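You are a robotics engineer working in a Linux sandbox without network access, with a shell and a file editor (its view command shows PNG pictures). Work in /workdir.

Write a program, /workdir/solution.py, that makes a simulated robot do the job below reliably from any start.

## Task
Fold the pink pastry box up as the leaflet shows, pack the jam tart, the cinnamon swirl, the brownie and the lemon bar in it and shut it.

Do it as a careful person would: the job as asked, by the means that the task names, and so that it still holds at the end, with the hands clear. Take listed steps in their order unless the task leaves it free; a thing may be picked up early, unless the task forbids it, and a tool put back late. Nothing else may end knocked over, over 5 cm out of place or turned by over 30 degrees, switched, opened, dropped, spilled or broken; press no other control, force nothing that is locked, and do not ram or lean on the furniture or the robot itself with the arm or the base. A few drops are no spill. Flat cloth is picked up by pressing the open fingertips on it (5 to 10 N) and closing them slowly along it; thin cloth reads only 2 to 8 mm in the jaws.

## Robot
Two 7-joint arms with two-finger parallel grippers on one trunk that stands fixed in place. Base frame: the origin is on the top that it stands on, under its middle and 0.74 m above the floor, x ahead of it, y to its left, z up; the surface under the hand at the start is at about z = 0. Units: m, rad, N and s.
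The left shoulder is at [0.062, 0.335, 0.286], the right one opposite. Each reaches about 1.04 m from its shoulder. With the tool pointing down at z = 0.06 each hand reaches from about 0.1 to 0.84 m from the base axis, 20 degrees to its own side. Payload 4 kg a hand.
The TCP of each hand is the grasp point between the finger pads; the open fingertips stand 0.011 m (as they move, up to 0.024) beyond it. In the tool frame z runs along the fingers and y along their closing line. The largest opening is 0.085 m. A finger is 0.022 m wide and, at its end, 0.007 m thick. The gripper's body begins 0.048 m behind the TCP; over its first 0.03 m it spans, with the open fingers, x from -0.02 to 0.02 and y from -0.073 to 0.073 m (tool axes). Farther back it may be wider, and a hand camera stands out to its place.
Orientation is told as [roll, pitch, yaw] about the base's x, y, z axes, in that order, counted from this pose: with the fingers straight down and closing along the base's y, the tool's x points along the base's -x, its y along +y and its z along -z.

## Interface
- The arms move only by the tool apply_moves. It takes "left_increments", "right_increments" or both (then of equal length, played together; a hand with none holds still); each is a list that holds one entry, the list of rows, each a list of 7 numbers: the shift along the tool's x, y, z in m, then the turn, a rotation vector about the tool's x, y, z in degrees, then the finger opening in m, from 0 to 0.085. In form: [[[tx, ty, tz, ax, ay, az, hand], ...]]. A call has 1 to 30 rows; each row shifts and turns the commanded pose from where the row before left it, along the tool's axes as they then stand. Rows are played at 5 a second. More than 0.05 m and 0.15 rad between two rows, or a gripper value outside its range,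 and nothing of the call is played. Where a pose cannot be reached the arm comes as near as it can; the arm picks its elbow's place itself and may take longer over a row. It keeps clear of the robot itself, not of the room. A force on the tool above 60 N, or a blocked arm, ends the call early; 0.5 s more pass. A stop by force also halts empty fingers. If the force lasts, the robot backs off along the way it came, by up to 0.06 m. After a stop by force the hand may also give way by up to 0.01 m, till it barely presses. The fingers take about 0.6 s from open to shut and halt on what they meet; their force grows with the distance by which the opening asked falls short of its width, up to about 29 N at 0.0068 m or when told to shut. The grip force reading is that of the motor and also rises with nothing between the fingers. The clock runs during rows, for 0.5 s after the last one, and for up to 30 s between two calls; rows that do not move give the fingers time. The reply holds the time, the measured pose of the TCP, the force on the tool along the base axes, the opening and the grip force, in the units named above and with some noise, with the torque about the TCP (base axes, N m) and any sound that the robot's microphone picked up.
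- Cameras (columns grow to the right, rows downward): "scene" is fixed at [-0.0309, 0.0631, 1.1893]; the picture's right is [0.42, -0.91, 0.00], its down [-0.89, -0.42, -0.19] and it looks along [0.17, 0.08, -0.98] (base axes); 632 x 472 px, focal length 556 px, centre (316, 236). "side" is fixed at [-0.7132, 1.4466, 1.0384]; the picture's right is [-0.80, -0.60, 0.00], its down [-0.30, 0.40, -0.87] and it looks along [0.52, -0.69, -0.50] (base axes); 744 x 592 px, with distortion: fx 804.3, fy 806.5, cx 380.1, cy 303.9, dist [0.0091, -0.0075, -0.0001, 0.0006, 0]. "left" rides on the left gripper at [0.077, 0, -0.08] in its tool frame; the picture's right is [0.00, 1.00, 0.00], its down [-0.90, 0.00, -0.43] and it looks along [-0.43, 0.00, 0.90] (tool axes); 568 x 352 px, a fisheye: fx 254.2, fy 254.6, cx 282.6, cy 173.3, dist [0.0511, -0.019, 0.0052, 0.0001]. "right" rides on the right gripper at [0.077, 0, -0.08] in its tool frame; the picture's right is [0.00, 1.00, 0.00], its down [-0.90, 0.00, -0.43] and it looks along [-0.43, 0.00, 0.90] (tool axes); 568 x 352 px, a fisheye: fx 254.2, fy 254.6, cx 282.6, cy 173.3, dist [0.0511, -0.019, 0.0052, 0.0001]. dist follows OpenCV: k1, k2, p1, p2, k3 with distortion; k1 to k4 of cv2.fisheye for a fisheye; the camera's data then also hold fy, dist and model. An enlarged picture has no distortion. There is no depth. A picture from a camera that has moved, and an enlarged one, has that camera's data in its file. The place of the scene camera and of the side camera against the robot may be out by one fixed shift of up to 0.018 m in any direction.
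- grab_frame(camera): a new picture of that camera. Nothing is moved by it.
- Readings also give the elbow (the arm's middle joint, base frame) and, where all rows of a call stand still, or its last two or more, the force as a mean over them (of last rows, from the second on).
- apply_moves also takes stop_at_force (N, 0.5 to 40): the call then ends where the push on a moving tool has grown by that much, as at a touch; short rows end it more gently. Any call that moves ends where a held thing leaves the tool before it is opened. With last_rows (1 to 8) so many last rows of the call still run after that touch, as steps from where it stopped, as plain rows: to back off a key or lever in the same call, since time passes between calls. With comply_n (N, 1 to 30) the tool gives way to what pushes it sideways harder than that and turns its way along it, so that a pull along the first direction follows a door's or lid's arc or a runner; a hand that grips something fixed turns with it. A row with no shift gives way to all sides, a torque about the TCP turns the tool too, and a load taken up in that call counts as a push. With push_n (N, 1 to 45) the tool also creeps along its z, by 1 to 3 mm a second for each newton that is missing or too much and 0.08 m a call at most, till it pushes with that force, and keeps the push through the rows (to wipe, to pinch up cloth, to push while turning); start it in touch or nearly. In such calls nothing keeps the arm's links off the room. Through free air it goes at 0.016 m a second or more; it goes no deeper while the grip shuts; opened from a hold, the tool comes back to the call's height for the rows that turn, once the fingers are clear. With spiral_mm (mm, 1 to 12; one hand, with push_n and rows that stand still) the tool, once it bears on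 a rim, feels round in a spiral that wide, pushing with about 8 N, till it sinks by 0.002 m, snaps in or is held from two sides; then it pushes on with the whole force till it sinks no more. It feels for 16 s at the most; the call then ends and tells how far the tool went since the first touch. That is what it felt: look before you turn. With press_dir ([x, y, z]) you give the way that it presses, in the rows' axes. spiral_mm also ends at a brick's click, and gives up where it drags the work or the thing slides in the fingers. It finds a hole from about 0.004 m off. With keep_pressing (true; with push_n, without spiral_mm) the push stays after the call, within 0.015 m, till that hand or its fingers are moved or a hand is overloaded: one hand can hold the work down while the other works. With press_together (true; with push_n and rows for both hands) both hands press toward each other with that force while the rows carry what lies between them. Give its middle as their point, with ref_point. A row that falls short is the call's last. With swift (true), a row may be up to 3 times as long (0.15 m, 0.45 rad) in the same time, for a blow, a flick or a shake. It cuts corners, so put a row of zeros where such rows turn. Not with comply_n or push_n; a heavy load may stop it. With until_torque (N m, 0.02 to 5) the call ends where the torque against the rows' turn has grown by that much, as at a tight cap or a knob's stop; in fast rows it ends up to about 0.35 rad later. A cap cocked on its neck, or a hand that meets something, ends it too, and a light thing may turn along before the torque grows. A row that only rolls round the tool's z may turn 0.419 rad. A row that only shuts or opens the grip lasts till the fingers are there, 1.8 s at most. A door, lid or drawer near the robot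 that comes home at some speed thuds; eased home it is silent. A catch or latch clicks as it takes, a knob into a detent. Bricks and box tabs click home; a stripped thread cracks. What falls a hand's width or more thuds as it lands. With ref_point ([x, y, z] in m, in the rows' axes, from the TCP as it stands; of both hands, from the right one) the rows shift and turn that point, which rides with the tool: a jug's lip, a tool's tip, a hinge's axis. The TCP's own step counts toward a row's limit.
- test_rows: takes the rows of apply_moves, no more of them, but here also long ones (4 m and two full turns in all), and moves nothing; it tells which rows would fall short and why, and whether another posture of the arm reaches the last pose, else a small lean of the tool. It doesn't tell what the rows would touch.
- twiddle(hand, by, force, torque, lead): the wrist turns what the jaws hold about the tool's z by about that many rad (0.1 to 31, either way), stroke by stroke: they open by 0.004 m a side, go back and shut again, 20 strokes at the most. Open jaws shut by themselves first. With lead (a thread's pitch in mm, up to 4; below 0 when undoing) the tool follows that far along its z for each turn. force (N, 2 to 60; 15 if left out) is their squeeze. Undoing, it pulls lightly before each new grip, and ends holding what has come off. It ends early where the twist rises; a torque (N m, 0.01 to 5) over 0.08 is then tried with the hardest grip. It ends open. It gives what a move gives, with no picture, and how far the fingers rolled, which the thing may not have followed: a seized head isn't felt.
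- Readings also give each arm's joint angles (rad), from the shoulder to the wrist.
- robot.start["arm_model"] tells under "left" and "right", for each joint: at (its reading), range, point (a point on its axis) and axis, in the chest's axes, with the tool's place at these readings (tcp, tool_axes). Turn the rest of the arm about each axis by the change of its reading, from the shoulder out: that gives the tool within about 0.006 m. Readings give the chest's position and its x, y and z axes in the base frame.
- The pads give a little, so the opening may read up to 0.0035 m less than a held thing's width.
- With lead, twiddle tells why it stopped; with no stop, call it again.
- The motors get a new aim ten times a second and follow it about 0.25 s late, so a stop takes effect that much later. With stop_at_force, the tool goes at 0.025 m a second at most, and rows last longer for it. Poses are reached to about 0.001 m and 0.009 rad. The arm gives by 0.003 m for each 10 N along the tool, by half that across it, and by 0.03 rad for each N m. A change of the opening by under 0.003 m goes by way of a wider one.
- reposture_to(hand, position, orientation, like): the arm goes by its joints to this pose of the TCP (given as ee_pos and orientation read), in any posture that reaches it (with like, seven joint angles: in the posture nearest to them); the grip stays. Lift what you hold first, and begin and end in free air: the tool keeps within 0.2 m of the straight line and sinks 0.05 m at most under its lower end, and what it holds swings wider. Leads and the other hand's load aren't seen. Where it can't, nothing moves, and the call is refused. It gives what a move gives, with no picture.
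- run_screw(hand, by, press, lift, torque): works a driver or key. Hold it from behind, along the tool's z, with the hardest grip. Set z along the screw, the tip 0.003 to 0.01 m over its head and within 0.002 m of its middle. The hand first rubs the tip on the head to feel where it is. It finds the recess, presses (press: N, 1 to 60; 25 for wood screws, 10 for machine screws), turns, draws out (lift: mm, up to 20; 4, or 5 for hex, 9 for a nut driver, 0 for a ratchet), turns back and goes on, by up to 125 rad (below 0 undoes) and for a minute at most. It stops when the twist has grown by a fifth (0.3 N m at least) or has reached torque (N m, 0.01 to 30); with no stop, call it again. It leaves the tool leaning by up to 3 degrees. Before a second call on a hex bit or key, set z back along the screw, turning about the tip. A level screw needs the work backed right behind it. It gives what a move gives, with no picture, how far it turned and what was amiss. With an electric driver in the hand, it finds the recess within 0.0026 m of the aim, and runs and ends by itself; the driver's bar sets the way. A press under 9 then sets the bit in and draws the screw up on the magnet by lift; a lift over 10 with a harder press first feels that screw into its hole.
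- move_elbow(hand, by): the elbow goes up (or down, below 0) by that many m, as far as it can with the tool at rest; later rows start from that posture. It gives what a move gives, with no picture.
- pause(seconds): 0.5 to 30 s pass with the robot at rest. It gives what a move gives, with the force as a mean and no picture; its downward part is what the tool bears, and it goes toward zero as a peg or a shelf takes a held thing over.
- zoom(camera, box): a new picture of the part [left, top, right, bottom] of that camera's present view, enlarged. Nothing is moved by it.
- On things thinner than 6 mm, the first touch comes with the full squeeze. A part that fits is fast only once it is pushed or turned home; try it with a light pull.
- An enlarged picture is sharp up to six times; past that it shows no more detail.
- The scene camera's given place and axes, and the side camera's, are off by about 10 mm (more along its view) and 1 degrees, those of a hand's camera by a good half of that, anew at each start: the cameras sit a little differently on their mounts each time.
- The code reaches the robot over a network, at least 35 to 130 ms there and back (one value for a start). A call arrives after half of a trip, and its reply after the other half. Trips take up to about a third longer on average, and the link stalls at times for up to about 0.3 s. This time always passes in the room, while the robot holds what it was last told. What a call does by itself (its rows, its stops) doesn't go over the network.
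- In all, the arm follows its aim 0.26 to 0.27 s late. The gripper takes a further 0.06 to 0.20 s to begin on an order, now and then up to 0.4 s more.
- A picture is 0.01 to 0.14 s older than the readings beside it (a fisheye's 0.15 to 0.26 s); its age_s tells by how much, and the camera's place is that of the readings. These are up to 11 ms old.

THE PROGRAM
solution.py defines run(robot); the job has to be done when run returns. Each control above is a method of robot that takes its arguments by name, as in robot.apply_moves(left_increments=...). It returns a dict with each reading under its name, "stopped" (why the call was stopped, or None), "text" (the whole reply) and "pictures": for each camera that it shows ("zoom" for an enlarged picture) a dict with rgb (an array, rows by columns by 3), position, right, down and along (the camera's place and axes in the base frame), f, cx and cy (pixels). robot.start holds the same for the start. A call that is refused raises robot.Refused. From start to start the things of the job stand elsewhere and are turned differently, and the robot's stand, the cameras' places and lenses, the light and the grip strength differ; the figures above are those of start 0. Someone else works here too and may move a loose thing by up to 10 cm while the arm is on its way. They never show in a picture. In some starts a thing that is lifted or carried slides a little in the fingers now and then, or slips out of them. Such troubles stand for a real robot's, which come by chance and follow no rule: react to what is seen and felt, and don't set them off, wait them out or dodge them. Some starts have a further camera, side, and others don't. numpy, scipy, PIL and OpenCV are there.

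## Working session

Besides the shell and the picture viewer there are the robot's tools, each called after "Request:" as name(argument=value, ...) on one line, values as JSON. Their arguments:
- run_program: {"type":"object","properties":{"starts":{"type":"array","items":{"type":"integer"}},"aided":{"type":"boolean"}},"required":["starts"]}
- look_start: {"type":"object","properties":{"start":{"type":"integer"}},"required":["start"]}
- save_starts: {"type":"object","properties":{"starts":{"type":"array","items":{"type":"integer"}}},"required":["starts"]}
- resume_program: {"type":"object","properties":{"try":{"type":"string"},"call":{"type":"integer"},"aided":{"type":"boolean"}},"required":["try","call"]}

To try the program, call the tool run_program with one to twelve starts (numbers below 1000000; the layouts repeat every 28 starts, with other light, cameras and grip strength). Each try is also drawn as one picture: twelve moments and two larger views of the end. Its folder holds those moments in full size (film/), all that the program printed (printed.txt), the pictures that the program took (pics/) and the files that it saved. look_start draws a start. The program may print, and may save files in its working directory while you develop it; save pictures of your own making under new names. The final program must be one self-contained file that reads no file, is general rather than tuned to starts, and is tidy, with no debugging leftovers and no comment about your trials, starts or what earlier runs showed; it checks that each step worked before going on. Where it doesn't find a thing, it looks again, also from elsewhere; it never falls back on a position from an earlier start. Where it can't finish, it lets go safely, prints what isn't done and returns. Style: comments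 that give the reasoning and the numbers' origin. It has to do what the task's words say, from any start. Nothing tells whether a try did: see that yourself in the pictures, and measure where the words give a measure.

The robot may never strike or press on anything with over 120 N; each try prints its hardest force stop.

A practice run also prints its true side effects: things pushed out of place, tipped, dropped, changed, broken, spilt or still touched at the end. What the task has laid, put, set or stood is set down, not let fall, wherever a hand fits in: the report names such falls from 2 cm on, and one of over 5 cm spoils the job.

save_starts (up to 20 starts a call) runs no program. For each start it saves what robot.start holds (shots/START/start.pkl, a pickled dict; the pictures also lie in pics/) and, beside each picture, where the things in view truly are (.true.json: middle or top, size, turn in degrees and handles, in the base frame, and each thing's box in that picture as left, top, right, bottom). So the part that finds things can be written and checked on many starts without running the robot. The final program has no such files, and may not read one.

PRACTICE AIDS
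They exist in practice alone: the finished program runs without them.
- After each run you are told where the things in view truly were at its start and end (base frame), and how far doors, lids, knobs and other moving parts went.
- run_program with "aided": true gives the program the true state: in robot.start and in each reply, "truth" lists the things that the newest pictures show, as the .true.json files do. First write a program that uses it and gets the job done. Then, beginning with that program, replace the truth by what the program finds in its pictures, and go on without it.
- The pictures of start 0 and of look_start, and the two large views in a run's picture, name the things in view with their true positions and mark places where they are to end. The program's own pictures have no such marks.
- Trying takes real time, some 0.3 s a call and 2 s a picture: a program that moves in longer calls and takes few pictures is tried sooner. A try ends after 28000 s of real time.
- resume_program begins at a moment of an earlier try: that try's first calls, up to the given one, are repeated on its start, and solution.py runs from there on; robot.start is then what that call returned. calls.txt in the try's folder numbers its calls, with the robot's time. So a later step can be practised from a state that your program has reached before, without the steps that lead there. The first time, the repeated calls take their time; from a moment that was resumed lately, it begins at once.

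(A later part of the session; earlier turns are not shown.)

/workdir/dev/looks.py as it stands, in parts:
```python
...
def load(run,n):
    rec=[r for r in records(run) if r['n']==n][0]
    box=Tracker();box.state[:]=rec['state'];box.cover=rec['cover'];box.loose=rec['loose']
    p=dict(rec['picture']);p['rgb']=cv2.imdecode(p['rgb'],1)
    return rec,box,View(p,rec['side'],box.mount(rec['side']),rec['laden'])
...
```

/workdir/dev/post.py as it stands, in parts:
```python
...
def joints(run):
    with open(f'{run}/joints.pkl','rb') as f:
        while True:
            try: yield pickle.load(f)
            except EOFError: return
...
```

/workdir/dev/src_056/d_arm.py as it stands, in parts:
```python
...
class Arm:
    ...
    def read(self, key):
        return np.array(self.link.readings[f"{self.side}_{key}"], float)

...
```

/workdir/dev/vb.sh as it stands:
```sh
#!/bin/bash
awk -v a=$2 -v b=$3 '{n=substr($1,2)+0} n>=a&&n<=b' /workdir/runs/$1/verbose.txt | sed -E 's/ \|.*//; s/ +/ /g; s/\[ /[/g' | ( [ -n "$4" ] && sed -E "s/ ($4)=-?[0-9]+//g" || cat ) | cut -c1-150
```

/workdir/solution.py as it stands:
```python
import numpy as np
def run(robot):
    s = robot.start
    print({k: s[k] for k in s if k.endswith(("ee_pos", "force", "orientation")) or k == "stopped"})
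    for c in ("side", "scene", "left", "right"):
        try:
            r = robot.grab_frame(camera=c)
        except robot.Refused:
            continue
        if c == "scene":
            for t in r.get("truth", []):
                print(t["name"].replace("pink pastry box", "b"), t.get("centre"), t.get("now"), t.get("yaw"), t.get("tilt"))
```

```bash
cd /workdir && cat src/d_arm.py
```

```text
# ---------------------------------------------------------------------------- the arms

# A hand's pose is six numbers: the TCP; the way it faces, which is away from its camera; how
# far it leans back, toward the camera; and the opening of its fingers.
X, Y, Z, YAW, LEAN, GRIP = range(6)
FINGER_HALF_WIDTH = 11.0
UPPER_ARM, FOREARM, WRIST_TO_TCP = 421.0, 314.0, 310.0   # from the robot's arm model
SHOULDER_RADIUS = 72.0

# The hand as balls, from its outline in pictures: x, y and z in the tool frame, the radius, and
# how far y grows with the opening.
HAND_BALLS = np.array(
    [(0, side * y, z, radius, side * share) for side in (1, -1) for y, z, radius, share in
     ((2, 11, 13, 0.5), (16, -21, 16, 0.35), (30, -41, 18, 0.3), (44, -63, 19, 0.14), (26, -85, 22, 0))]
    + [(x, y, z, radius, 0) for x, y, z, radius in
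       ((-32, 0, -102, 25), (77, 0, -99, 24), (50, 22, -151, 31), (50, -22, -151, 31), (0, 0, -130, 41),
        (0, 0, -170, 41), (0, 0, -210, 42), (0, 0, -250, 46), (0, 0, -WRIST_TO_TCP, 58))])
HAND = slice(0, len(HAND_BALLS))
LINKS = slice(len(HAND_BALLS), None)
ELBOW = len(HAND_BALLS) + 2
RADII = np.concatenate([HAND_BALLS[:, 3], [52, 52, 62, 58, 58, 58]])


def overhang(grip):
    """How far the fingertips stand beyond the TCP: they swing on an arc, from 24 shut to 11."""
    return 24 - 53 * (1 - np.sqrt(1 - (np.maximum(grip / 2 - 5, 0) / 57) ** 2))


def tool_axes(poses):
    """The tool's x, y and z as the columns of a matrix."""
    (c, s), (upright, tilt) = (np.moveaxis(heading(poses[..., k]), -1, 0) for k in (YAW, LEAN))
    rows = [(-c * upright, -s, c * tilt), (-s * upright, c, s * tilt), (-tilt, 0 * c, -upright)]
    return np.stack([np.stack(row, -1) for row in rows], -2)


def fingertip(point, face, lean=0, grip=0, ahead=0):
    """The pose that has the fingers' end at point, or a spot so far ahead of its middle."""
    pose = np.array([*point, face, lean, grip], float)
    pose[:3] -= tool_axes(pose) @ (-ahead, 0, overhang(grip))
    return pose


def front_edge(point, face, lean=0):
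    return fingertip(point, face, lean, ahead=FINGER_HALF_WIDTH)


def changed(poses, index, value):
    poses = np.array(poses, float)
    poses[..., index] = value
    return poses


def in_base(poses, place):
    """Poses told in the box frame, for a box that stands at place."""
    out = placed(poses, place)
    out[..., YAW] += np.asarray(place)[..., 2]
    return out


def flipped(poses):
    """The same fingers in the same place, with the camera on their other side."""
    return np.asarray(poses) * [1, 1, 1, 1, -1, 1] + [0, 0, 0, 180, 0, 0]


def hand_balls(poses):
    centres = HAND_BALLS[:, :3] + (poses[..., GRIP, None] * HAND_BALLS[:, 4])[..., None] * [0, 1, 0]
    return poses[..., None, :3] + centres @ np.swapaxes(tool_axes(poses), -1, -2)


def gap_between(balls, others, part=slice(None)):
    """The least gap between a part of one arm and the other; the links may be left out of both."""
    radii = RADII[:balls.shape[-2]]
    apart = length(balls[..., part, None, :] - others[..., None, :, :])
    return (apart - radii[part, None] - radii).min((-2, -1))


class Link:
    """The robot, with its latest readings and a count of the clicks that it has heard."""

    def __init__(self, robot):
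        self.robot, self.readings, self.clicks = robot, robot.start, 0

    def call(self, control, **arguments):
        try:
            reply = getattr(self.robot, control)(**arguments)
        except self.robot.Refused as refusal:
            raise Trouble(f"{control} was refused: {refusal}") from refusal
        if "left_ee_pos" in reply:
            self.readings = reply
        self.clicks += str(reply.get("heard", "")).count("click")
        return reply

    def wait(self, seconds):
        self.call("pause", seconds=seconds)


class Arm:
    """One arm. Its yaw is kept unwrapped, because the last joint cannot go all the way round."""

    def __init__(self, link, side):
        self.link, self.side, self.shoulder = link, side, SHOULDERS[side]
        self.pose = np.append(1000 * self.read("ee_pos"), [0, 0, min(85, 1000 * self.read("gripper_width"))])
        roll = np.degrees(self.read("joint angles")[6]) * (1 if side == "right" else -1)
        self.pose[YAW] = bearing(self.pose[:3] - self.shoulder) + 180 + roll
        self.load = None   # the pastry that it holds
        # A camera whose picture is mostly pure white or black is of no use.
        grey = np.asarray(link.readings["pictures"][side]["rgb"]).mean(-1)
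        self.sighted = ((grey > 20) & (grey < 245)).mean() > 0.4
        self.sync()

    def read(self, key):
        return np.array(self.link.readings[f"{self.side}_{key}"], float)

    def sync(self):
        """Take the measured pose for the commanded one. Rows are relative, so the two drift
        apart through stops and pushes; in free air and at rest this makes rows exact again."""
        angles = self.read("orientation")
        self.axes = Rotation.from_euler("xyz", angles).as_matrix() * [-1, 1, -1]
        yaw = self.pose[YAW] + wrap(np.degrees(angles[2]) - self.pose[YAW])
        self.pose = np.array([*1000 * self.read("ee_pos"), yaw, -np.degrees(angles[1]), self.pose[GRIP]])

    def tip(self, ahead=0):
        """Where the fingers' end is, as measured."""
        return 1000 * self.read("ee_pos") + self.axes @ (-ahead, 0, overhang(self.pose[GRIP]))

    def jaws(self):
        return 1000 * float(self.read("gripper_width"))

    # -- the arm's shape and limits

    def to_wrist(self, poses):
        return poses[..., :3] - WRIST_TO_TCP * tool_axes(poses)[..., 2] - self.shoulder

    def roll(self, poses):
        """The yaw counted from the arm's own direction; the last joint spans 5 to 355 of it."""
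        return poses[..., YAW] - bearing(self.to_wrist(poses))

    def wound(self, poses):
        """A run of poses, turned by as many full turns as bring its first into the joint's range."""
        poses = np.array(poses, float)
        poses[..., YAW] -= 360 * np.floor(self.roll(poses[..., :1, :]) / 360)
        return poses

    def balls(self, poses, elbow=None):
        """Centres of the balls that cover hand and arm; the elbow as high as it goes, if not given."""
        hand = hand_balls(poses)
        wrist = hand[..., -1, :]
        if elbow is None:
            span = length(wrist - self.shoulder)[..., None]
            way = (wrist - self.shoulder) / span
            along = np.minimum((span ** 2 + UPPER_ARM ** 2 - FOREARM ** 2) / (2 * span), UPPER_ARM)
            upward = UP - way * way[..., 2:]
            upward /= length(upward)[..., None]
            elbow = self.shoulder + along * way + np.sqrt(UPPER_ARM ** 2 - along ** 2) * upward
        links = [wrist + t * (elbow - wrist) for t in (0.35, 0.67, 1)]
        links += [elbow + t * (self.shoulder - elbow) for t in (0.22, 0.44, 0.66)]
        return np.concatenate([hand, np.stack(links, -2)], -2)

    def present_balls(self):
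        return self.balls(self.pose, 1000 * self.read("elbow"))

    def slack(self, poses, room, over_slate=False):
        """What is left, in mm or degrees, of reach, of roll and of the gap to the room. The
        elbow's stops keep the wrist 245 to 735 from the shoulder. The robot steers its links
        round its own body, so for that only the hand is tested."""
        span, roll, balls = length(self.to_wrist(poses)), self.roll(poses), self.balls(poses)
        gaps = [(gap - RADII)[..., slice(None) if kind in ("wall", "clutter") else HAND].min(-1)
                for kind, gap in room.gaps(balls) if not (over_slate and kind == "slate")]
        gaps += [(length(balls - shoulder) - RADII - SHOULDER_RADIUS)[..., HAND].min(-1) for shoulder in SHOULDERS.values()]
        return np.stack([np.minimum(span - 252, 722 - span), np.minimum(roll - 15, 345 - roll),
                         np.min(gaps, 0) - 5], -1)

    # -- moving

    def rows(self, poses):
        rows, place, axes = [], self.pose[:3], self.axes
        for pose, after in zip(poses, tool_axes(np.array(poses))):
            turn = np.degrees(Rotation.from_matrix(axes.T @ after).as_rotvec())
            rows.append([*((pose[:3] - place) @ axes / 1000).tolist(), *turn.tolist(), float(pose[GRIP]) / 1000])
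            place, axes = pose[:3], after
        return {f"{self.side}_increments": [rows]}

    def rehearse(self, poses):
        """Ask the robot, which knows its joints and its body better than the balls here do."""
        if "every row is in reach" not in self.link.call("test_rows", **self.rows(poses))["text"]:
            raise OutOfReach(f"the {self.side} arm would fall short")

    def line(self, poses, step):
        """Rows' worth of poses along straight lines through poses, each turned the short way."""
        path = [self.pose]
        for pose in poses:
            start, move = path[-1], pose - path[-1]
            move[YAW] = wrap(move[YAW])
            count = int(np.ceil(max(length(move[:3]) / step, length(move[3:5]) / 7.5, 1e-6)))
            path += [start + move * k / count for k in range(1, count + 1)]
        return path[1:]

    def play(self, path, push=None, **options):
        """Play one pose a row, pushing with the force vector push. False if a force stopped it."""
        while path:
            part, path = path[:30], path[30:]
            if push is not None:
                options.update(push_n=float(length(push)), press_dir=(push @ self.axes / length(push)).tolist())
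            reply = self.link.call("apply_moves", **self.rows(part), **options)
            self.pose, self.axes = np.array(part[-1]), tool_axes(part[-1])
            short, stop = "out of reach" in reply["text"], reply["stopped"]
            if short or stop or push is not None:
                self.pose[YAW] = part[len(part) // 2][YAW]
                self.sync()
            if short:
                raise OutOfReach(f"the {self.side} arm fell short")
            emptied = re.search(r"row (\d+).*left the tool", stop or "")
            if self.load and (emptied or self.jaws() < self.pose[GRIP] + 1):
                self.unload()
                raise Trouble(f"the pastry has slipped out of the {self.side} hand")
            if emptied:
                # The robot also says so when both fingertips come off card that they only touched.
                path = self.line([part[max(int(emptied[1]), 1) - 1]], 48) + part[int(emptied[1]):] + path
            elif stop:
                return False
        return True

    def go(self, *poses, step=48, guard=None, settle=False):
        """Move through poses. With guard, a push of so many newtons is taken for a mishap."""
        path = self.line(poses, step)
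        path += path[-1:] * (2 if settle else 0)
        if not self.play(path, **({"stop_at_force": guard} if guard else {})):
            raise Trouble(f"the {self.side} hand met something")
        if settle:
            self.sync()

    def feel(self, shift, force):
        """Creep along shift, at 10 mm a second; True if the hand was stopped by force."""
        return not self.play(self.line([self.pose + np.append(shift, [0, 0, 0])], 2), stop_at_force=force)

    def touch_down(self, height):
        """Land the fingertip on a surface at about that height. So light a threshold is now and
        then tripped by noise; a real obstacle trips it again in the same place."""
        for _ in range(5):
            self.feel(UP * (height - 4 - self.tip()[2]), 3)
            lowest = min(self.tip(side * FINGER_HALF_WIDTH)[2] for side in (-1, 1))
            if lowest < height + 1:
                return
        if lowest > height + 3:
            raise Trouble(f"the {self.side} hand landed on something")

    def press(self, force, keep=False):
        if not self.play([self.pose] * 6, push=-force * UP, **({"keep_pressing": True} if keep else {})):
            raise Trouble(f"the {self.side} hand was overloaded")

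    def set_jaws(self, grip):
        self.play([changed(self.pose, GRIP, grip)])

    def unload(self):
        """The pastry leaves the hand, and will be found about here."""
        self.load.place[:2], self.load = self.pose[:2], None

    def straighten(self, roomy):
        """The plans count on a high elbow, but the robot lets it drift sideways until a joint meets
        its end. With the upper arm upright, the first and third joints also get wound against each
        other. Only a move by the joints undoes that, and it needs room, as it may swing the hand."""
        if self.balls(self.pose)[ELBOW, Z] - 1000 * self.read("elbow")[Z] > 12:
            self.link.call("move_elbow", hand=self.side, by=0.4)
        if roomy and abs(np.degrees(self.read("joint angles")[2])) > 20:
            sense = 1 if self.side == "right" else -1
            like = [sense * bearing(self.to_wrist(self.pose)), 10, 0, 100, 0, 70, sense * (self.roll(self.pose) - 180)]
            with contextlib.suppress(Trouble):
                self.link.call("reposture_to", hand=self.side, position=self.read("ee_pos").tolist(),
                               orientation=self.read("orientation").tolist(), like=np.radians(like).tolist())
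        self.sync()

    def rise(self, height):
        """Go straight up."""
        self.go(changed(self.pose, Z, max(height, self.pose[Z])), settle=True)

    def sink(self, pose):
        """Come down on a pose, feeling the way from where the box's walls end."""
        self.go(changed(pose, Z, max(pose[Z] + 15, 95)), settle=True)
        self.go(pose, step=5, guard=10)
```

```bash
cd /workdir && cat > dev/shut_stats.py <<'E'
import glob, re, sys, numpy as np
for d in sorted(glob.glob('runs/05[4-9]_start*')+glob.glob('runs/049_start*')+glob.glob('runs/0[6-9]*_start*')):
    if len(sys.argv) > 1 and d[5:8] < sys.argv[1]: continue
    try: L = open(d+'/log.txt').read().split('\n'); V = open(d+'/verbose.txt').read().split('\n')
    except OSError: continue
    def at(tag):
        for l in L:
            if '== '+tag in l: return int(re.search(r'#(\d+)', l)[1])
    n0, n1, n2 = at('get hold'), at("fold the lid's wings"), at('shut the lid')
    if not n2: continue
    ang, rows, e0, bmax, e1 = {}, [], None, 0, None
    for v in V:
        if not v: continue
        n = int(v.split()[0][1:])
        a = dict(re.findall(r'(\w+)=(-?\d+)', v))
        if a: ang = a
        if n <= n0: e0 = (ang.get('Rbe', 90), ang.get('Lbe', 90))
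        if n <= n2: e1 = (ang.get('Rbe', 90), ang.get('Lbe', 90), ang.get('B'), ang.get('L',0))
        if n > n2 and 'perform' in v or (n > n2 and ' move ' in v):
            f = np.array(re.search(r'F \[([^\]]*)\]', v)[1].split(), float)
            rows.append((n, v.split()[3], f, dict(ang)))
    s = [f"{np.linalg.norm(f):.1f}(B{a.get('B',90)} L{a.get('L',0)})" for n, side, f, a in rows[:5]]
    print(d[5:], e0, e1, *s[1:])
E
python3 dev/shut_stats.py; grep -n "== shut" runs/057_start117/log.txt; dev/vb.sh 057_start117 525 556 "Rs|Ls|T|I|Rw|Lw"
```

```text
049_start33 ('83', '82') ('82', '82', '14', '2') 1.1(B14 L15) 0.8(B14 L16) 0.5(B14 L38) 1.3(B90 L37)
049_start57 ('82', '82') ('82', '81', '13', '3') 0.4(B12 L19) 0.9(B12 L19) 1.2(B12 L38) 0.4(B90 L37)
049_start58 ('84', '83') ('83', '83', '14', 0) 0.2(B14 L7) 0.6(B14 L16) 1.2(B14 L38) 0.5(B90 L38)
054_start37 ('85', '83') ('84', '82', '14', 0) 0.7(B13 L6) 1.5(B13 L15) 1.6(B13 L37) 0.4(B90 L37)
054_start38 ('82', '82') ('81', '82', '12', 0) 0.9(B12 L13) 0.9(B12 L15) 1.1(B12 L36) 0.9(B90 L36)
054_start42 ('83', '83') ('83', '82', '16', 0) 0.6(B16 L7) 0.6(B16 L16) 1.1(B16 L37) 1.6(B90 L36)
054_start43 ('84', '82') ('83', '82', '13', 0) 1.0(B13 L7) 0.8(B13 L14) 1.2(B13 L37) 0.4(B90 L36)
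054_start55 ('86', '83') ('85', '83', '14', 0) 0.7(B13 L6) 1.6(B13 L16) 0.9(B13 L37) 0.6(B90 L37)
055_start44 ('83', '84') ('83', '84', '13', 0) 0.7(B13 L6) 1.2(B13 L15) 0.6(B13 L37) 0.7(B90 L36)
055_start45 ('83', '83') ('82', '82', '13', 0) 1.1(B13 L9) 1.4(B13 L16) 1.0(B13 L37) 1.0(B90 L37)
055_start46 ('83', '84') ('82', '84', '15', 0) 1.3(B15 L6) 2.8(B15 L15) 0.9(B15 L36) 0.9(B90 L36)
055_start48 ('82', '82') ('82', '82', '14', 0) 1.1(B14 L12) 1.1(B14 L15) 1.9(B14 L37) 0.2(B90 L37)
055_start49 ('88', '84') ('87', '84', '16', 0) 0.5(B16 L6) 1.6(B16 L16) 0.1(B16 L38) 0.7(B90 L38)
055_start50 ('81', '82') ('80', '81', '12', '3') 0.8(B12 L24) 0.7(B12 L28) 0.9(B90 L37) 0.5(B90 L37)
055_start51 ('80', '84') ('80', '83', '9', '4') 1.3(B9 L29) 0.7(B9 L34) 0.7(B9 L38) 0.4(B90 L38)
055_start52 ('83', '83') ('82', '82', '12', 0) 0.4(B12 L7) 1.0(B12 L15) 1.9(B12 L36) 0.7(B90 L36)
055_start53 ('83', '83') ('82', '82', '14', 0) 1.8(B14 L9) 0.4(B14 L14) 1.5(B14 L36) 0.5(B90 L35)
055_start54 ('83', '83') ('82', '83', '13', 0) 0.9(B13 L6) 1.1(B13 L15) 1.2(B13 L37) 1.0(B90 L37)
057_start117 ('83', '83') ('82', '83', '16', 0) 0.5(B15 L7) 1.0(B15 L16) 0.8(B15 L37) 0.9(B90 L37)
118:[1180 #517] == shut the lid real 1634
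#525 1204 rise l [82.5 -4.2 133.2] F [0.2 0.2 -0.7] g 30.0/0 
#527 1211 travel l [0.1 -74.3 129.3] F [0. 0.1 -0.2] g 0.2/17 
#528 1213 travel r [-1. 275.5 125.5] F [0.1 -0.3 -0.6] g 0.0/16 
#531 1215 sink l [2.6 -72.9 73.4] F [0.4 -1.4 0.4] g 0.2/17 
#532 1217 sink l [-0.9 -75.7 59.1] F [0.3 -0.2 0.4] g 0.2/17 
#533 1219 pin l [-0.4 -74.9 53.5] F [4.1 -1.9 12.3] g 0.2/11 Rbe=82 Lbe=83 B=15 Fl=70 
#537 1221 sink r [-0.7 279.8 73.7] F [-0.4 -0.2 0.5] g 0.0/16 
#538 1224 sink r [-0.2 276.6 10.9] F [-0.1 0. -0.4] g 0.0/16 
#539 1226 move r [0.2 252.7 11. ] F [0.4 -1.5 -0.9] g 0.0/16 
#540 1235 move r [-0.1 105.9 146.9] F [0.2 -0.1 0.5] g 0.0/11 Rbe=82 Lbe=83 B=15 L=7 Fl=70 
#541 1238 move r [0.3 51.2 142.5] F [-0.2 1. -0.2] g 0.0/12 Rbe=82 Lbe=83 B=15 L=16 Fl=70 
#542 1240 move r [0.4 21.8 125.7] F [-0.6 0.5 0.3] g 0.0/11 Rbe=82 Lbe=83 B=15 L=37 Fl=70 
#543 1242 move l [1.8 -118.1 59.2] F [0.3 0.8 -0.4] g 0.2/17 Lbe=83 L=37 Fl=70 
#544 1246 move r [-0.6 32.6 78.7] F [-0.6 -0.7 0.6] g 0.0/11 L=60 Fl=69 
#545 1250 move l [-1.3 -68.4 55.2] F [0.9 -2.5 1.6] g 0.2/11 L=59 Fl=97 
#546 1253 move r [0.3 28.3 63.6] F [1.8 1. 4.5] g 0.0/11 L=79 Fl=104 
#547 1254 move l [-0.9 -114.8 76.2] F [-0.1 0.2 0.1] g 0.2/17 L=81 Fl=97 
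#548 1255 move r [0.6 18.2 59.8] F [-0.2 0.3 0.9] g 0.0/11 L=88 Fl=92 
#549 1257 fold r [0.2 18.1 56.6] F [0.8 -0.4 1.3] g 0.0/11 L=92 Fl=88 STOP
#550 1261 fold r [1.2 18.8 56.6] F [0.6 0.2 0.7] g 0.0/11 
#551 1263 rise r [-0.6 17.7 126.1] F [-0.1 0.5 0.2] g 0.0/17 B=88 L=92 Fl=88 
#552 1264 rise l [-1.1 -114. 125. ] F [0.2 0.1 -0.3] g 0.2/17 
#553 1270 travel r [45.5 -15.4 155.4] F [-0.4 -0.9 0.8] g 0.0/16 
#555 1273 rise r [44.9 -14.2 206.4] F [-0.3 0.1 0.5] g 0.0/16 
#556 1274 rise l [-0.7 -113.1 175.6] F [-0.2 0.3 0.1] g 0.2/17 
```

```bash
cd /workdir && cat src/e_plan.py
```

```text
# ---------------------------------------------------------------------------- planning

HOVER = 150.0   # TCP height from which a hand clears the box's walls and its camera sees the box
HIGH = 380.0    # TCP height from which a hand clears the leaflet
CAMERA_SETBACK = 77.0

# An option is one way to do something, in the box frame: an arm and its poses; the runs of poses,
# each with a cost, that the other arm may keep step with; the fold angles that the card passes through;
# a cost of its own; and whatever its maker needs to recognise it.
Option = collections.namedtuple("Option", "arm poses holds angles cost tag")


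def strain(slack, comfort):
    """A cost that is 0 with comfort to spare, grows as the slack is used up, then is infinite."""
    cost = np.where(slack < 0, np.inf, 200 * np.maximum(0, 1 - slack / comfort) ** 2)
    return cost.sum(-1)


def cheapest_ways(free, weight, steps, start, ring=False):
    """Dijkstra's search over the free cells of a grid, which are numbered in their order. steps
    has the cost of a step along each axis; with ring, the last axis joins up. Returns each
    cell's cost from start, and its predecessor."""
    number = np.where(free, free.cumsum().reshape(free.shape) - 1, -1)
    number = np.pad(number, [(0, 1)] * (free.ndim - 1) + [(0, 0 if ring else 1)], constant_values=-1)
    edges = []
    for move in itertools.product((-1, 0, 1), repeat=free.ndim):
        beside = np.roll(number, move, range(free.ndim))
        pairs = (number >= 0) & (beside >= 0) & (0 < np.count_nonzero(move) <= 2)
        edges.append((number[pairs], beside[pairs], weight[beside[pairs]] * length(np.multiply(move, steps))))
    sources, targets, costs = (np.concatenate(column) for column in zip(*edges))
    graph = coo_matrix((costs, (sources, targets)), (len(weight),) * 2).tocsr()
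    return dijkstra(graph, indices=start, return_predecessors=True)


def way_to(cell, before):
    way = [cell]
    while before[way[0]] >= 0:
        way.insert(0, before[way[0]])
    return way


def wall_grip(u, v, face):
    # At this height the pads hold the wall's upper 30 mm, and the tips stay above the pastries.
    return np.array([u, v, 47, face, 0, 30.0])


class Planner:
    """Finds routes for the hands, and places and routes for the box."""

    COMFORT = np.array([70, 35, 35])   # of reach, roll and gap, as in Arm.slack
    TRIP = 100                         # the cost of moving the box at all

    def __init__(self, room, box, arms):
        self.room, self.box, self.arms = room, box, arms
        self.failed = []

    def other(self, arm):
        return self.arms[1 - self.arms.index(arm)]

    def hand_route(self, arm, goal):
        """Poses that lead to goal clear of the room and the other arm, or None. The way is sought
        on a grid of place, height and roll, never lower than its ends, and then pulled straight.
        Near its ends it may be as tight as they are."""
        start, goal, still = arm.pose, arm.wound([goal])[0], self.other(arm).present_balls()

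        def slack(poses):
            apart = gap_between(arm.balls(poses), still) - 25
            return np.concatenate([arm.slack(poses, self.room) - [10, 0, 10], apart[..., None]], -1)

        tight = np.minimum(slack(np.array([start, goal])) - 4, 0)

        def clear(a, b):
            poses = np.linspace(a, b, 3 + int(length((b - a)[:4]) / 15))
            near = ramp(length(poses[:, None, :4] - [start[:4], goal[:4]]), 200, 60)
            return (slack(poses) >= (near[..., None] * tight).min(1)).all()

        route = [start, goal]
        if not clear(start, goal):
            low = min(start[Z], goal[Z], HIGH)
            axes = (np.arange(120, 541, 35), np.arange(-680, 681, 40), (low, (low + HIGH) / 2, HIGH),
                    np.arange(30, 331, 25), [0], [goal[GRIP]])
            nodes = np.stack(np.meshgrid(*axes, indexing="ij"), -1)[..., 0, 0, :].astype(float)
            nodes[..., YAW] += bearing(nodes[..., :3] - arm.shoulder)
            free = np.array([(slack(part) > 8).all(-1) for part in nodes])
            nodes = nodes[free]
            ends = [next((i for i in length(nodes[:, :4] - end[:4]).argsort()[:60] if clear(end, nodes[i])), None)
                    for end in (start, goal)]
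            if None in ends:
                return None
            cost, before = cheapest_ways(free, np.ones(len(nodes)), (1, 1, 2, 1), ends[0])
            if np.isinf(cost[ends[1]]):
                return None
            rest, route = [*nodes[way_to(ends[1], before)], goal], [start]
            while rest:
                skip = next((k for k in range(len(rest) - 1, 0, -1) if clear(route[-1], rest[k])), 0)
                route.append(rest[skip])
                rest = rest[skip + 1:]
        # No stretch may turn by half a turn, or the hand would take it the other way.
        return np.vstack([np.linspace(a, b, 2 + int(abs(b - a)[YAW] / 150))[1:] for a, b in zip(route, route[1:])])

    def viewpoint(self, spot, target, height, used):
        """An arm and a pose that bring a camera above spot, with target in the picture. The
        camera sees little of what lies behind it. It is placed and turned unlike the poses in used."""
        offsets = np.arange(-150, 151, 30)
        x, y, yaw = (axis.ravel() for axis in np.meshgrid(offsets, offsets, np.arange(0, 360, 20)))
        camera = spot[:2] + np.c_[x, y]
        behind = ((camera - target[:2]) * heading(yaw)).sum(1)
        cost = 2 * np.hypot(x, y) + 4 * np.maximum(behind, 0)
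        for pose in used:
            cost += 300 * (abs(wrap(yaw - pose[YAW])) < 60)
            cost += 300 * (length(camera - pose[:2] + CAMERA_SETBACK * heading(pose[YAW])) < 55)
        choices = []
        for arm in [arm for arm in self.arms if arm.sighted]:
            poses = np.c_[camera + CAMERA_SETBACK * heading(yaw), 0 * x + height, yaw, 0 * x, 0 * x + arm.pose[GRIP]]
            poses = arm.wound(poses[:, None])[:, 0]
            total = cost + strain(arm.slack(poses, self.room), self.COMFORT) + length((poses - arm.pose)[:, :4]) / 4
            total += 60 * (gap_between(arm.balls(poses), self.other(arm).present_balls()) < 25)
            choices.append((total.min(), arm, poses[total.argmin()]))
        cost, arm, pose = min(choices, key=lambda choice: choice[0], default=(np.inf, None, None))
        if np.isinf(cost):
            raise Trouble("no camera can be brought there")
        return arm, pose

    def grips(self):
        """The ways to take hold of the box by a wall that stands."""
        walls = [(sign * 81.5, 0, 90) for sign, name in ((1, "right side"), (-1, "left side"))
                 if self.box.angle(name) > 60]
        if self.box.angle("inner wall") > 80:
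            walls.append((0, -64.5, 0))
        return [(arm, wall_grip(u, v, face + turn)) for arm in self.arms for u, v, face in walls for turn in (0, 180)]

    def hover_height(self):
        return max(HOVER, border_points(self.box.place, self.box.angles)[:, 2].max() + 60)

    def from_above(self, pose):
        return np.array([pose, changed(pose, Z, self.hover_height())])

    def slack(self, arm, poses, places):
        """An arm's least slack over a run of poses of the box frame, for each place of the box."""
        return arm.slack(arm.wound(in_base(poses, places[:, None])), self.room).min(1)

    def intrusion(self, places, margin, angles, under_robot=True):
        """For each place and each kind of obstacle, how much of the card comes within margin."""
        outline = border_points((0, 0, 0), angles)[CUT | (OWNER == INDEX["base"])][::3]
        counts = outline[:, 2] > (4 if under_robot else -np.inf)
        parts = [[(np.maximum(margin - gap, 0) * (counts if kind in Room.ROBOT else 1)).sum(-1)
                  for kind, gap in self.room.gaps(placed(outline, part[:, None]))]
                 for part in np.array_split(places, len(places) // 3000 + 1)]
        return np.hstack(parts).T

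    def box_routes(self, spacing, margin):
        """The places, on a grid of that spacing, that the box can be slid to, the cost of getting
        there, and each one's predecessor. A flat blank cannot be gripped, and so not turned. A box
        that starts within the margin of something may move, but only so that it is never deeper in."""
        here, angles, grips = self.box.place, self.box.angles, self.grips()
        steps = spacing * np.array([1, 1, 0.5])
        axes = [np.arange(np.ceil((low - at) / step), (high - at) / step)
                for low, high, at, step in zip((60, -520), (540, 520), here, steps)]
        axes = [np.union1d(axis, [0]) for axis in axes] + [np.arange(360 / steps[2] if grips else 1)]
        cells = np.stack(np.meshgrid(*axes, indexing="ij"), -1)
        places, start = here + cells * steps, (cells == 0).all(-1)
        depth = self.intrusion(places.reshape(-1, 3), margin, angles)
        free = (depth <= 1.1 * depth[start.ravel()]).all(1).reshape(start.shape)
        if grips:
            free[free] = np.any([(self.slack(arm, self.from_above(grip), places[free]) > 10).all(-1) for arm, grip in grips], 0)
        free |= start
        weight = 1 + self.intrusion(places[free], 20, angles, under_robot=False).sum(1) ** 0.5 / 8
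        cost, before = cheapest_ways(free, weight, steps * (0.1, 0.1, 0.25), start[free].argmax(), ring=bool(grips))
        return places[free], np.where(cost > 0, cost + self.TRIP, np.inf), before

    def best_at(self, options, places, trip, spare):
        """The cheapest way, among options and places: cost, option, run of holds, place's number."""
        for place in self.failed:
            trip = trip + 300 * ((length((places - place)[:, :2]) < 50) & (abs(wrap(places[:, 2] - place[2])) < 25))
        best = (np.inf,)
        for option in options:
            cost, other = trip + option.cost, self.other(option.arm)
            live = np.flatnonzero(cost < best[0])
            # The places are tried in batches, cheapest first, as long as one may still win.
            for batch in np.array_split(live[cost[live].argsort()], len(live) // 400 + 1):
                batch = batch[cost[batch] < best[0]]
                cost[batch] += strain(self.slack(option.arm, option.poses, places[batch]) - spare, self.COMFORT)
                cost[batch] += np.where(self.intrusion(places[batch], 4 + spare, option.angles).any(1), np.inf, 0)
                for extra, hold in option.holds:
                    batch = batch[cost[batch] < best[0]]
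                    total = cost[batch] + extra
                    if hold is not None:
                        total += strain(self.slack(other, np.unique(hold, axis=0), places[batch]) - spare, self.COMFORT)
                        # The fold has seen to the gap between the hands; here the links count.
                        live = total < best[0]
                        a, b = (arm.balls(in_base(poses, places[batch[live], None]))
                                for arm, poses in ((option.arm, option.poses), (other, hold)))
                        apart = np.minimum(gap_between(a, b, LINKS), gap_between(b, a, LINKS)).min(1, keepdims=True)
                        total[live] += strain(apart - spare, 45)
                    if total.min(initial=np.inf) < best[0]:
                        best = (total.min(), option, hold, batch[total.argmin()])
        return best

    def choose(self, options):
        """The best option, its run of holds, and the box's route: one place if it can stay."""
        here = self.box.place[None]
        stay = self.best_at(options, here, np.zeros(1), 0)
        if stay[0] < self.TRIP:
            return *stay[1:3], here
        # The fine grid is slow to search, and is needed only for a narrow passage. At a pinch the
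        # card may graze something, which it is too light and limp to harm.
        for spacing, margin in ((20, 10), (10, 3), (10, -3)):
            places, trip, before = self.box_routes(spacing, margin)
            trip += 3 * self.intrusion(places, 25, self.box.angles, under_robot=False).sum(1) ** 0.5
            # A new place must be roomier than the present one need be, for the box never lands just so.
            move = self.best_at(options, places, np.where(trip < stay[0], trip, np.inf), 6)
            if np.isfinite(min(stay[0], move[0])):
                break
        else:
            raise Trouble("there is no place on the table where the arms can do it")
        if stay[0] <= move[0]:
            return *stay[1:3], here
        route = places[way_to(move[3], before)]
        route[:, 2] = route[0, 2] + np.append(0, np.cumsum(wrap(np.diff(route[:, 2]))))
        return *move[1:3], route

    def leg(self, route):
        """The grip that takes the box farthest along a route: arm, poses of the hand, places."""
        def reach(grip):
            arm, pose = grip
            runs = arm.wound(in_base(self.from_above(pose)[:, None], route))
            slack = arm.slack(runs, self.room).min(0)
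            count = np.append((slack > 0).all(-1), False).argmin()
            return count, -strain(slack[:count], self.COMFORT).max(initial=0)

        arm, pose = max(self.grips(), key=reach)
        count = reach((arm, pose))[0]
        if count < 2:
            raise Trouble("no hand can take the box along its route")
        return arm, pose, route[:count]

    def stroke(self, route):
        """An arm and two poses that drag the flat blank along the start of a route. The finger
        pulls in line with the blank's middle, so as not to turn it."""
        here = route[0]
        shift = (route[min(len(route) - 1, 6)] - here)[:2]
        middle, across = border_points(here, self.box.angles)[CUT, :2].mean(0), heading(bearing(shift) + 90)
        options = []
        for arm, u, v, face in itertools.product(self.arms, (-50, 0, 50), range(-40, 221, 20), range(0, 360, 60)):
            pose = in_base(fingertip((u, v, CARD), face), here)
            # The finger slips on the card for about a fifth of its way.
            poses = arm.wound([pose, pose + np.append(1.2 * shift, np.zeros(4))])
            offline = abs((pose[:2] - middle) @ across)
            options.append((strain(arm.slack(poses, self.room).min(0), self.COMFORT) + offline + abs(u) / 5, arm, poses))
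        cost, arm, poses = min(options, key=lambda option: option[0])
        if np.isinf(cost):
            raise Trouble("no hand reaches the blank")
        return arm, poses

    def off_slate(self, points):
        """How far the nearest of the points is outside the slate's outline; below 0 inside."""
        return (abs(local(points[..., :2], self.room.slate)) - SLATE[2]).max(-1).min(-1)

    def shove(self, origin):
        """An arm and the poses that push the slate off the blank. Shut fingers stand on the card
        beside it and open, one toward its middle. It has to stay within 50 mm of origin."""
        slate, card = self.room.slate, border_points(self.box.place, self.box.angles)
        fingers, shifts, options = along_outline(rectangle(22, 18), 3)[0], np.arange(2, 41), []
        for contact in placed(np.vstack([SLATE, along_outline(SLATE, 15)[0]]), slate):
            aim = bearing(slate[:2] - contact)
            way, spots = heading(aim), contact - np.outer(shifts, heading(aim))
            clear = self.off_slate(spots[:, None] + turned(fingers, aim + 90)) > 4
            freed = self.off_slate(card[:, :2] - shifts[:, None, None] * way) > 7
            spot, shift = spots[clear.argmax()], shifts[freed.argmax()]
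            behind = np.c_[local(spot - np.outer([5, 25, 45], way), self.box.place), np.zeros(3)]
            on_card = np.any([piece.covers(behind, -1) for piece in PIECES], 0).all()
            if on_card and freed.any() and length(slate[:2] + shift * way - origin[:2]) < 42:
                for arm, face in itertools.product(self.arms, (aim - 90, aim + 90)):
                    grips = np.linspace(0, min(85, 2 * (shift + 5)), 7)
                    poses = arm.wound([fingertip((*spot, CARD), face, grip=grip) for grip in grips])
                    slack = arm.slack(poses, self.room, over_slate=True).min(0)
                    options.append((strain(slack, self.COMFORT) + 10 * shift + length(spot - contact), arm, poses))
        cost, arm, poses = min(options, key=lambda option: option[0], default=(np.inf, None, None))
        if np.isinf(cost):
            raise Trouble("there is no way to push the slate off the blank")
        return arm, poses


class Surroundings:
    """The heights of everything round a pastry, which tell how it lies and how to take it."""

    SPARE = 16   # the fingers come down this much wider than the pastry, which is seen to 3 mm

    def __init__(self, pastry, others, planner):
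        self.pastry, self.planner = pastry, planner
        grid, box = Map(pastry.place[:2] - 100, pastry.place[:2] + 100, 2.5), planner.box
        card = 0
        for piece, spin, shift in zip(PIECES, *panel_frames(box.place, box.angles)):
            corners, normal = piece.corners @ spin.T + shift, spin[:, 2]
            top = corners[:, 2].max()
            if abs(normal[2]) > 0.7:
                top = corners[0, 2] - (grid.xy - corners[0, :2]) @ normal[:2] / normal[2]
            card = np.maximum(card, (top + CARD / 2) * grid.drawn([corners]))
        heights = np.maximum(card, SLATE_TOP * grid.drawn([placed(SLATE, planner.room.slate)]))
        for other in others:
            heights = np.maximum(heights, (other.foot + PASTRY_HEIGHT) * grid.drawn([placed(other.outline, other.place)]))
        depth = grid.distances(grid.drawn([placed(pastry.outline, pastry.place)]) > 0)
        # It lies flat if its middle is borne and nothing under it is higher, give or take the
        # 8 mm to which the slate's place is known.
        middle = heights[depth < -10].min()
        self.flat = heights[depth < 8].max() < middle + 1 and not card[depth < 0].any()
        self.foot = middle if self.flat else heights[depth < 0].mean()
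        self.posts = np.dstack([grid.xy, heights])[heights > self.foot + 9]

    def crowding(self, takes):
        """A cost for coming close to something, as the hand stands open round the pastry."""
        balls = hand_balls(takes + np.eye(6)[GRIP] * self.SPARE)[:, :, None]
        above = np.maximum(balls[..., 2] - self.posts[:, 2], 0)
        gaps = np.hypot(length(balls[..., :2] - self.posts[:, :2]), above) - RADII[HAND, None]
        return 30 * np.maximum(4 - gaps.min((1, 2), initial=np.inf), 0)

    def grasps(self, any_way=False):
        """The best grasp for each arm and lean: cost, arm and pose. A hand must lean to reach what
        lies close to the robot. To fit into the box, it leans by 14 degrees at most and its jaws
        close across the pastry's width."""
        pastry = self.pastry
        turns = np.arange(0, 360, 20 if pastry.round else 90 if any_way else 180)
        # The fingers' ends stop at half the pastry's height, and in any case above the slate's.
        spot = (*pastry.place[:2], max(self.foot + PASTRY_HEIGHT / 2, SLATE_TOP + 3))
        for lean in range(-42, 43, 7) if any_way else range(-14, 15, 7):
            takes = np.array([fingertip(spot, pastry.place[2] + turn, lean, pastry.size[0 if turn % 180 else -1])
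                              for turn in turns])
            crowding = self.crowding(takes)
            for arm in self.planner.arms:
                slack = arm.slack(arm.wound(takes[:, None]), self.planner.room, over_slate=True)[:, 0]
                costs = strain(slack, Planner.COMFORT) + crowding + 3 * abs(lean) + 150 * (not arm.sighted)
                for pose in [pose for hand, pose in pastry.missed if hand is arm]:
                    costs += 200 * (abs(wrap(takes[:, YAW] - pose[YAW])) < 30) * (abs(lean - pose[LEAN]) < 10)
                if np.isfinite(costs.min()):
                    yield costs.min(), arm, takes[costs.argmin()]

    def into_slot(self):
        """The options for packing the pastry. The hand keeps its lean throughout."""
        slot = self.pastry.slot
        for cost, arm, take in self.grasps():
            for turn in ((0, 180) if take[LEAN] == 0 else (0,) if take[LEAN] > 0 else (180,)):
                put = fingertip((*slot[:2], CARD + PASTRY_HEIGHT / 2), slot[2] + turn, *take[LEAN:])
                yield Option(arm, self.planner.from_above(put), [(0, None)], self.planner.box.angles, cost, take)

    def into_the_open(self):
        """An arm and two poses that take the pastry to the nearest stretch of bare table."""
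        room, box = self.planner.room, self.planner.box
        cost, arm, take = min(self.grasps(any_way=True), key=lambda grasp: grasp[0], default=(np.inf, None, None))
        if np.isinf(cost):
            raise Trouble(f"no hand can get at the {self.pastry.name}")
        spots = Room.GRID.xy[::4, ::4].reshape(-1, 2)
        puts = fingertip((0, 0, PASTRY_HEIGHT / 2), *take[YAW:]) + np.c_[spots, np.zeros((len(spots), 4))]
        # No point inside the box or its lid is more than 67 mm from their borders.
        gaps = [gap for _, gap in room.gaps(np.c_[spots, np.zeros(len(spots))])]
        gaps = np.min(gaps + [length(spots[:, None] - border_points(box.place, box.angles)[::3, :2]).min(1) - 15], 0)
        costs = strain(arm.slack(arm.wound(puts[:, None])[:, 0], room), Planner.COMFORT) + length(spots - take[:2])
        costs += strain(gaps[:, None] - 55, 45)
        if np.isinf(costs.min()):
            raise Trouble("there is no room on the table")
        return arm, take, puts[costs.argmin()]
```

```bash
cd /workdir && for d in runs/049_start* runs/05[3-7]_start*; do [ -f $d/log.txt ] && grep -E "TEST|out of reach" $d/log.txt | sed -E "s/^/${d##*/} /; s/out of reach, approached as far as the arm can/OOR/; s/would fall short/WFS/; s/the arm would meet/meet/; s/another posture.*/AP/; s/row [0-9, ]+ \(//" | cut -c1-130; done | head -50; grep -h "would fall\|fell short" runs/056*/printed.txt; ls dev; cat dev/plan_at.py
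```

```text
049_start31 [137 #51]    TXT right hand OOR: row 1
049_start31 [154 #57]    TXT right hand OOR: row 1
049_start31 [230 #88]    TXT right hand OOR: row 1
049_start31 [371 #146]    TXT left hand OOR: row 1
049_start31 [462 #179]    TXT right hand OOR: row 1
049_start31 [673 #275]    TXT right hand OOR: row 1
049_start31 [738 #310]    TEST left hand WFS: row 7: meet the other arm; short by 0.033 m and 0.0 rad; AP
049_start31 [767 #321]    TXT right hand OOR: row 1
049_start31 [836 #355]    TXT right hand OOR: row 1
049_start31 [906 #384]    TXT left hand OOR: row 1
049_start31 [934 #396]    TXT left hand OOR: row 1
049_start31 [995 #422]    TXT right hand OOR: row 1
049_start31 [1007 #426]    TXT right hand OOR: row 1
049_start31 [1108 #473]    TXT left hand OOR: row 1
049_start31 [1136 #486]    TXT left hand OOR: row 1
049_start31 [1151 #494]    TXT left hand OOR: row 1
049_start33 [56 #19]    TXT right hand OOR: row 1
049_start33 [88 #30]    TXT right hand OOR: row 1
049_start33 [174 #69]    TXT right hand OOR: row 1
049_start33 [182 #71]    TXT left hand OOR: row 1
049_start33 [236 #96]    TXT right hand OOR: row 1
049_start33 [246 #99]    TXT right hand OOR: row 1
049_start33 [320 #129]    TXT right hand OOR: row 1
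049_start33 [503 #202]    TXT left hand OOR: row 1
049_start33 [520 #208]    TXT right hand OOR: row 1
049_start33 [657 #272]    TXT left hand OOR: row 1
049_start33 [734 #304]    TXT left hand OOR: row 1
049_start33 [800 #334]    TXT right hand OOR: row 1
049_start33 [896 #387]    TXT left hand OOR: row 1
049_start33 [964 #417]    TXT right hand OOR: row 1
049_start33 [972 #419]    TXT left hand OOR: row 1
049_start33 [1052 #456]    TXT right hand OOR: row 1
049_start33 [1173 #510]    TXT left hand OOR: row 1
049_start38 [60 #20]    TXT right hand OOR: row 1
049_start38 [78 #28]    TXT right hand OOR: row 1
049_start38 [137 #54]    TXT right hand OOR: row 1
049_start38 [175 #70]    TXT right hand OOR: row 1
049_start38 [259 #107]    TXT right hand OOR: row 1
049_start38 [265 #109]    TXT left hand OOR: row 1
049_start38 [308 #127]    TXT left hand OOR: row 1
049_start38 [323 #132]    TXT left hand OOR: row 1
049_start38 [339 #142]    TXT left hand OOR: row 1
049_start38 [402 #165]    TXT right hand OOR: row 1
049_start38 [481 #196]    TXT right hand OOR: row 1
049_start39 [5 #3]    TXT right hand OOR: row 1
049_start39 [60 #20]    TXT right hand OOR: row 1
049_start39 [114 #45]    TXT right hand OOR: row 1
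049_start39 [123 #48]    TXT right hand OOR: row 1
049_start39 [143 #58]    TXT right hand OOR: row 1
049_start39 [148 #60]    TXT left hand OOR: row 1
While trying to put up the sides: the right arm fell short.
While trying to fold in the front ears: the right arm fell short.
While trying to raise the back wall: the right arm would fall short.
While trying to raise the back wall: the right arm would fall short.
While trying to raise the back wall: the right arm would fall short.
While trying to raise the back wall: the left arm would fall short.
bel.py
build.sh
e1.py
e10.py
e11.py
e12.py
e13.py
e14.py
e15.py
e16.py
e17.py
e18.py
e19.py
e2.py
e3.py
e3a.py
e4.py
e5.py
e6.py
e7.py
e8.py
e9.py
ed.py
gaps.py
hooks.py
last.sh
layout.py
layout2.py
lg.sh
lib.py
lib0.py
lib1.py
looks.py
mk.sh
mock.py
mont.py
p1.py
pcol.py
plan_at.py
ploc.py
post.py
probe_state.py
recs.py
replay.py
rooms.py
rooms0.pkl
s1.py
show.sh
shut_stats.py
solution_056.py
src_044
src_050
src_054
src_055
src_056
sum.sh
vb.sh
vis.py
x1.py
x2.py
x_drop.py
# exec from a script: job = at(RUN_startN, n) gives a Job with that run's room and box state after call n
import pickle,glob,sys
SRC="".join(open(f).read() for f in sorted(glob.glob('/workdir/src/?_*.py')))
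exec(compile(SRC,'/workdir/solution.py','exec'))
np.set_printoptions(precision=0,suppress=True,linewidth=200)
class Bot:
    class Refused(Exception): pass
def records(run):
    with open(f'/workdir/runs/{run}/records.pkl','rb') as f:
        try:
            while True: yield pickle.load(f)
        except EOFError: pass
def at(run,n):
    r=Bot();r.start=pickle.load(open('/workdir/shots/1/start.pkl','rb'));job=Job(r)
    d=pickle.load(open(f'/workdir/runs/{run}/room.pkl','rb'))
    job.room.obstacles,job.room.slate=d['obstacles'],d['slate'];job.room.set_clutter(d['obstacles']['clutter'][0]<0)
    for p,q in zip(job.pastries,d['pastries']): p.place,p.seen=q,q is not None
    for rec in records(run):
        if rec['n']>n: break
        job.box.state[:],job.box.cover=rec['state'],rec['cover']
    return job
def draw(job,places=(),name='/tmp/v.png',dots=None):
    G=Room.GRID;img=np.full(G.xy.shape[:2]+(3,),255,np.uint8)
    for k,(d,h) in job.room.obstacles.items(): img[d<0]=(90,90,90) if k!='slate' else (200,120,60)
    img=cv2.resize(img,None,fx=3,fy=3,interpolation=0)
    px=lambda p:np.round((p[...,1::-1]-G.low[::-1])/5*3).astype(np.int32)
    for i,pl in enumerate(places):
        for piece,spin,shift in zip(PIECES,*panel_frames(pl,job.box.angles)):
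            cv2.polylines(img,[px(piece.corners@spin.T+shift)],True,[(0,0,255),(0,160,0),(255,0,255)][i%3],1)
    if dots is not None:
        for p in px(dots): cv2.circle(img,tuple(map(int,p)),2,(0,150,255),-1)
    cv2.imwrite(name,np.ascontiguousarray(img[100:620,150:1100][::-1,::-1]))
```

```bash
cd /workdir && for d in runs/049_start* runs/05[3-7]_start*; do [ -f $d/log.txt ] && grep -E "TEST|out of reach" $d/log.txt | grep -v "can: row 1$" | sed -E "s/^/${d##*/} /; s/out of reach, approached as far as the arm can/OOR/; s/would fall short/WFS/; s/the arm would meet/meet/; s/another posture.*/AP/; s/row [0-9, ]+ \(//" | cut -c1-120; done | head -40
cat > dev/kin.py <<'E'
# exec: joint points of the real arms from readings
import pickle, numpy as np
from scipy.spatial.transform import Rotation as _R
_M = pickle.load(open('/workdir/shots/1/start.pkl','rb'))['arm_model']
def joint_points(side, q, chest=(0,0,285.8)):
    m = _M[side]; J = m['joints'] if isinstance(m, dict) and 'joints' in m else m
    pts = [1000*np.array(j['point']) for j in J] + [1000*np.array(m['tcp'])]
    axes = [np.array(j['axis'], float) for j in J]
    for i, j in enumerate(J):
        r = _R.from_rotvec(axes[i]/np.linalg.norm(axes[i])*(q[i]-j['at']))
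        for k in range(i+1, len(pts)): pts[k] = pts[i] + r.apply(pts[k]-pts[i])
        for k in range(i+1, len(axes)): axes[k] = r.apply(axes[k])
    return np.array(pts) + chest
def readings(run):
    out = {}
    with open(f'/workdir/runs/{run}/joints.pkl','rb') as f:
        try:
            while True:
                n, r = pickle.load(f); out[n] = r
        except EOFError: pass
    return out
E
python3 - <<'E'
import pickle
m=pickle.load(open('/workdir/shots/1/start.pkl','rb'))['arm_model']
print(type(m), m.keys()); print(m['right'])
E
```

```text
049_start31 [738 #310]    TEST left hand WFS: row 7: meet the other arm; short by 0.033 m and 0.0 rad; AP
053_start38 [1081 #466]    TXT left hand OOR: row 18: meet the other arm; short by 0.005 m and 0.052 rad)
053_start38 [1113 #475]    TXT left hand OOR: row 8: meet the other arm; short by 0.011 m and 0.017 rad)
053_start38 [1176 #498]    TXT left hand OOR: row 16: meet the other arm; short by 0.006 m and 0.0 rad)
053_start38 [1178 #500]    TXT left hand OOR: row 1: meet the other arm; short by 0.025 m and 0.0 rad)
053_start38 [1218 #517]    TXT left hand OOR: row 8: meet the other arm; short by 0.011 m and 0.017 rad)
053_start38 [1220 #519]    TXT left hand OOR: row 1: meet the other arm; short by 0.018 m and 0.0 rad)
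053_start38 [1222 #521]    TXT left hand OOR: row 1: meet the other arm; short by 0.025 m and 0.0 rad)
053_start39 [850 #378]    TEST right hand WFS: row 7: meet the other arm; short by 0.023 m and 0.0 rad; AP
054_start55 [348 #138]    TXT left hand OOR: row 14: meet the robot's body; short by 0.027 m and 0.087 rad)
055_start53 [764 #324]    TEST left hand WFS: row 7: meet the other arm; short by 0.012 m and 0.0 rad; AP
055_start54 [799 #347]    TEST left hand WFS: row 7: meet the other arm; short by 0.023 m and 0.0 rad; AP
057_start119 [854 #368]    TEST right hand WFS: row 6: meet the other arm; short by 0.025 m and 0.0 rad; AP
057_start119 [918 #397]    TXT right hand OOR: row 6: meet the robot's body; short by 0.003 m and 0.0 rad)
057_start119 [921 #399]    TXT right hand OOR: row 1: meet the other arm; short by 0.021 m and 0.0 rad)
057_start119 [1000 #424]    TEST left hand WFS: row 7: meet the other arm; short by 0.082 m and 0.0 rad; AP
<class 'dict'> dict_keys(['left', 'right'])
{'at': [-1.42942, 0.0836, 0.15376, 1.65928, -0.01292, 1.39975, -1.55666], 'range': [[-3.05433, 3.05433], [-2.19911, 2.19911], [-3.05433, 3.05433], [0.03491, 2.53073], [-3.05433, 3.05433], [-2.04204, 2.04204], [-3.05433, 3.05433]], 'point': [[0.06, -0.33, -0.1283], [0.0547, -0.3308, 0.0], [0.0508, -0.349, 0.2097], [0.0597, -0.3665, 0.4192], [0.0631, -0.5719, 0.3837], [0.0618, -0.6763, 0.3657], [0.062, -0.6763, 0.1982]], 'axis': [[0.0, 0.0, 1.0], [0.99, 0.1408, 0.0], [-0.0118, 0.0826, -0.9965], [0.9998, -0.012, -0.0128], [0.014, 0.9853, 0.1702], [0.9999, -0.0142, -0.0001], [0.0001, 0.0001, 1.0]], 'slides': [False, False, False, False, False, False, False], 'tcp': [0.062, -0.6763, 0.0562], 'tool_axes': [[-1.0, 0.0001, 0.0001], [0.0001, 1.0, -0.0001], [-0.0001, -0.0001, -1.0]]}
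```

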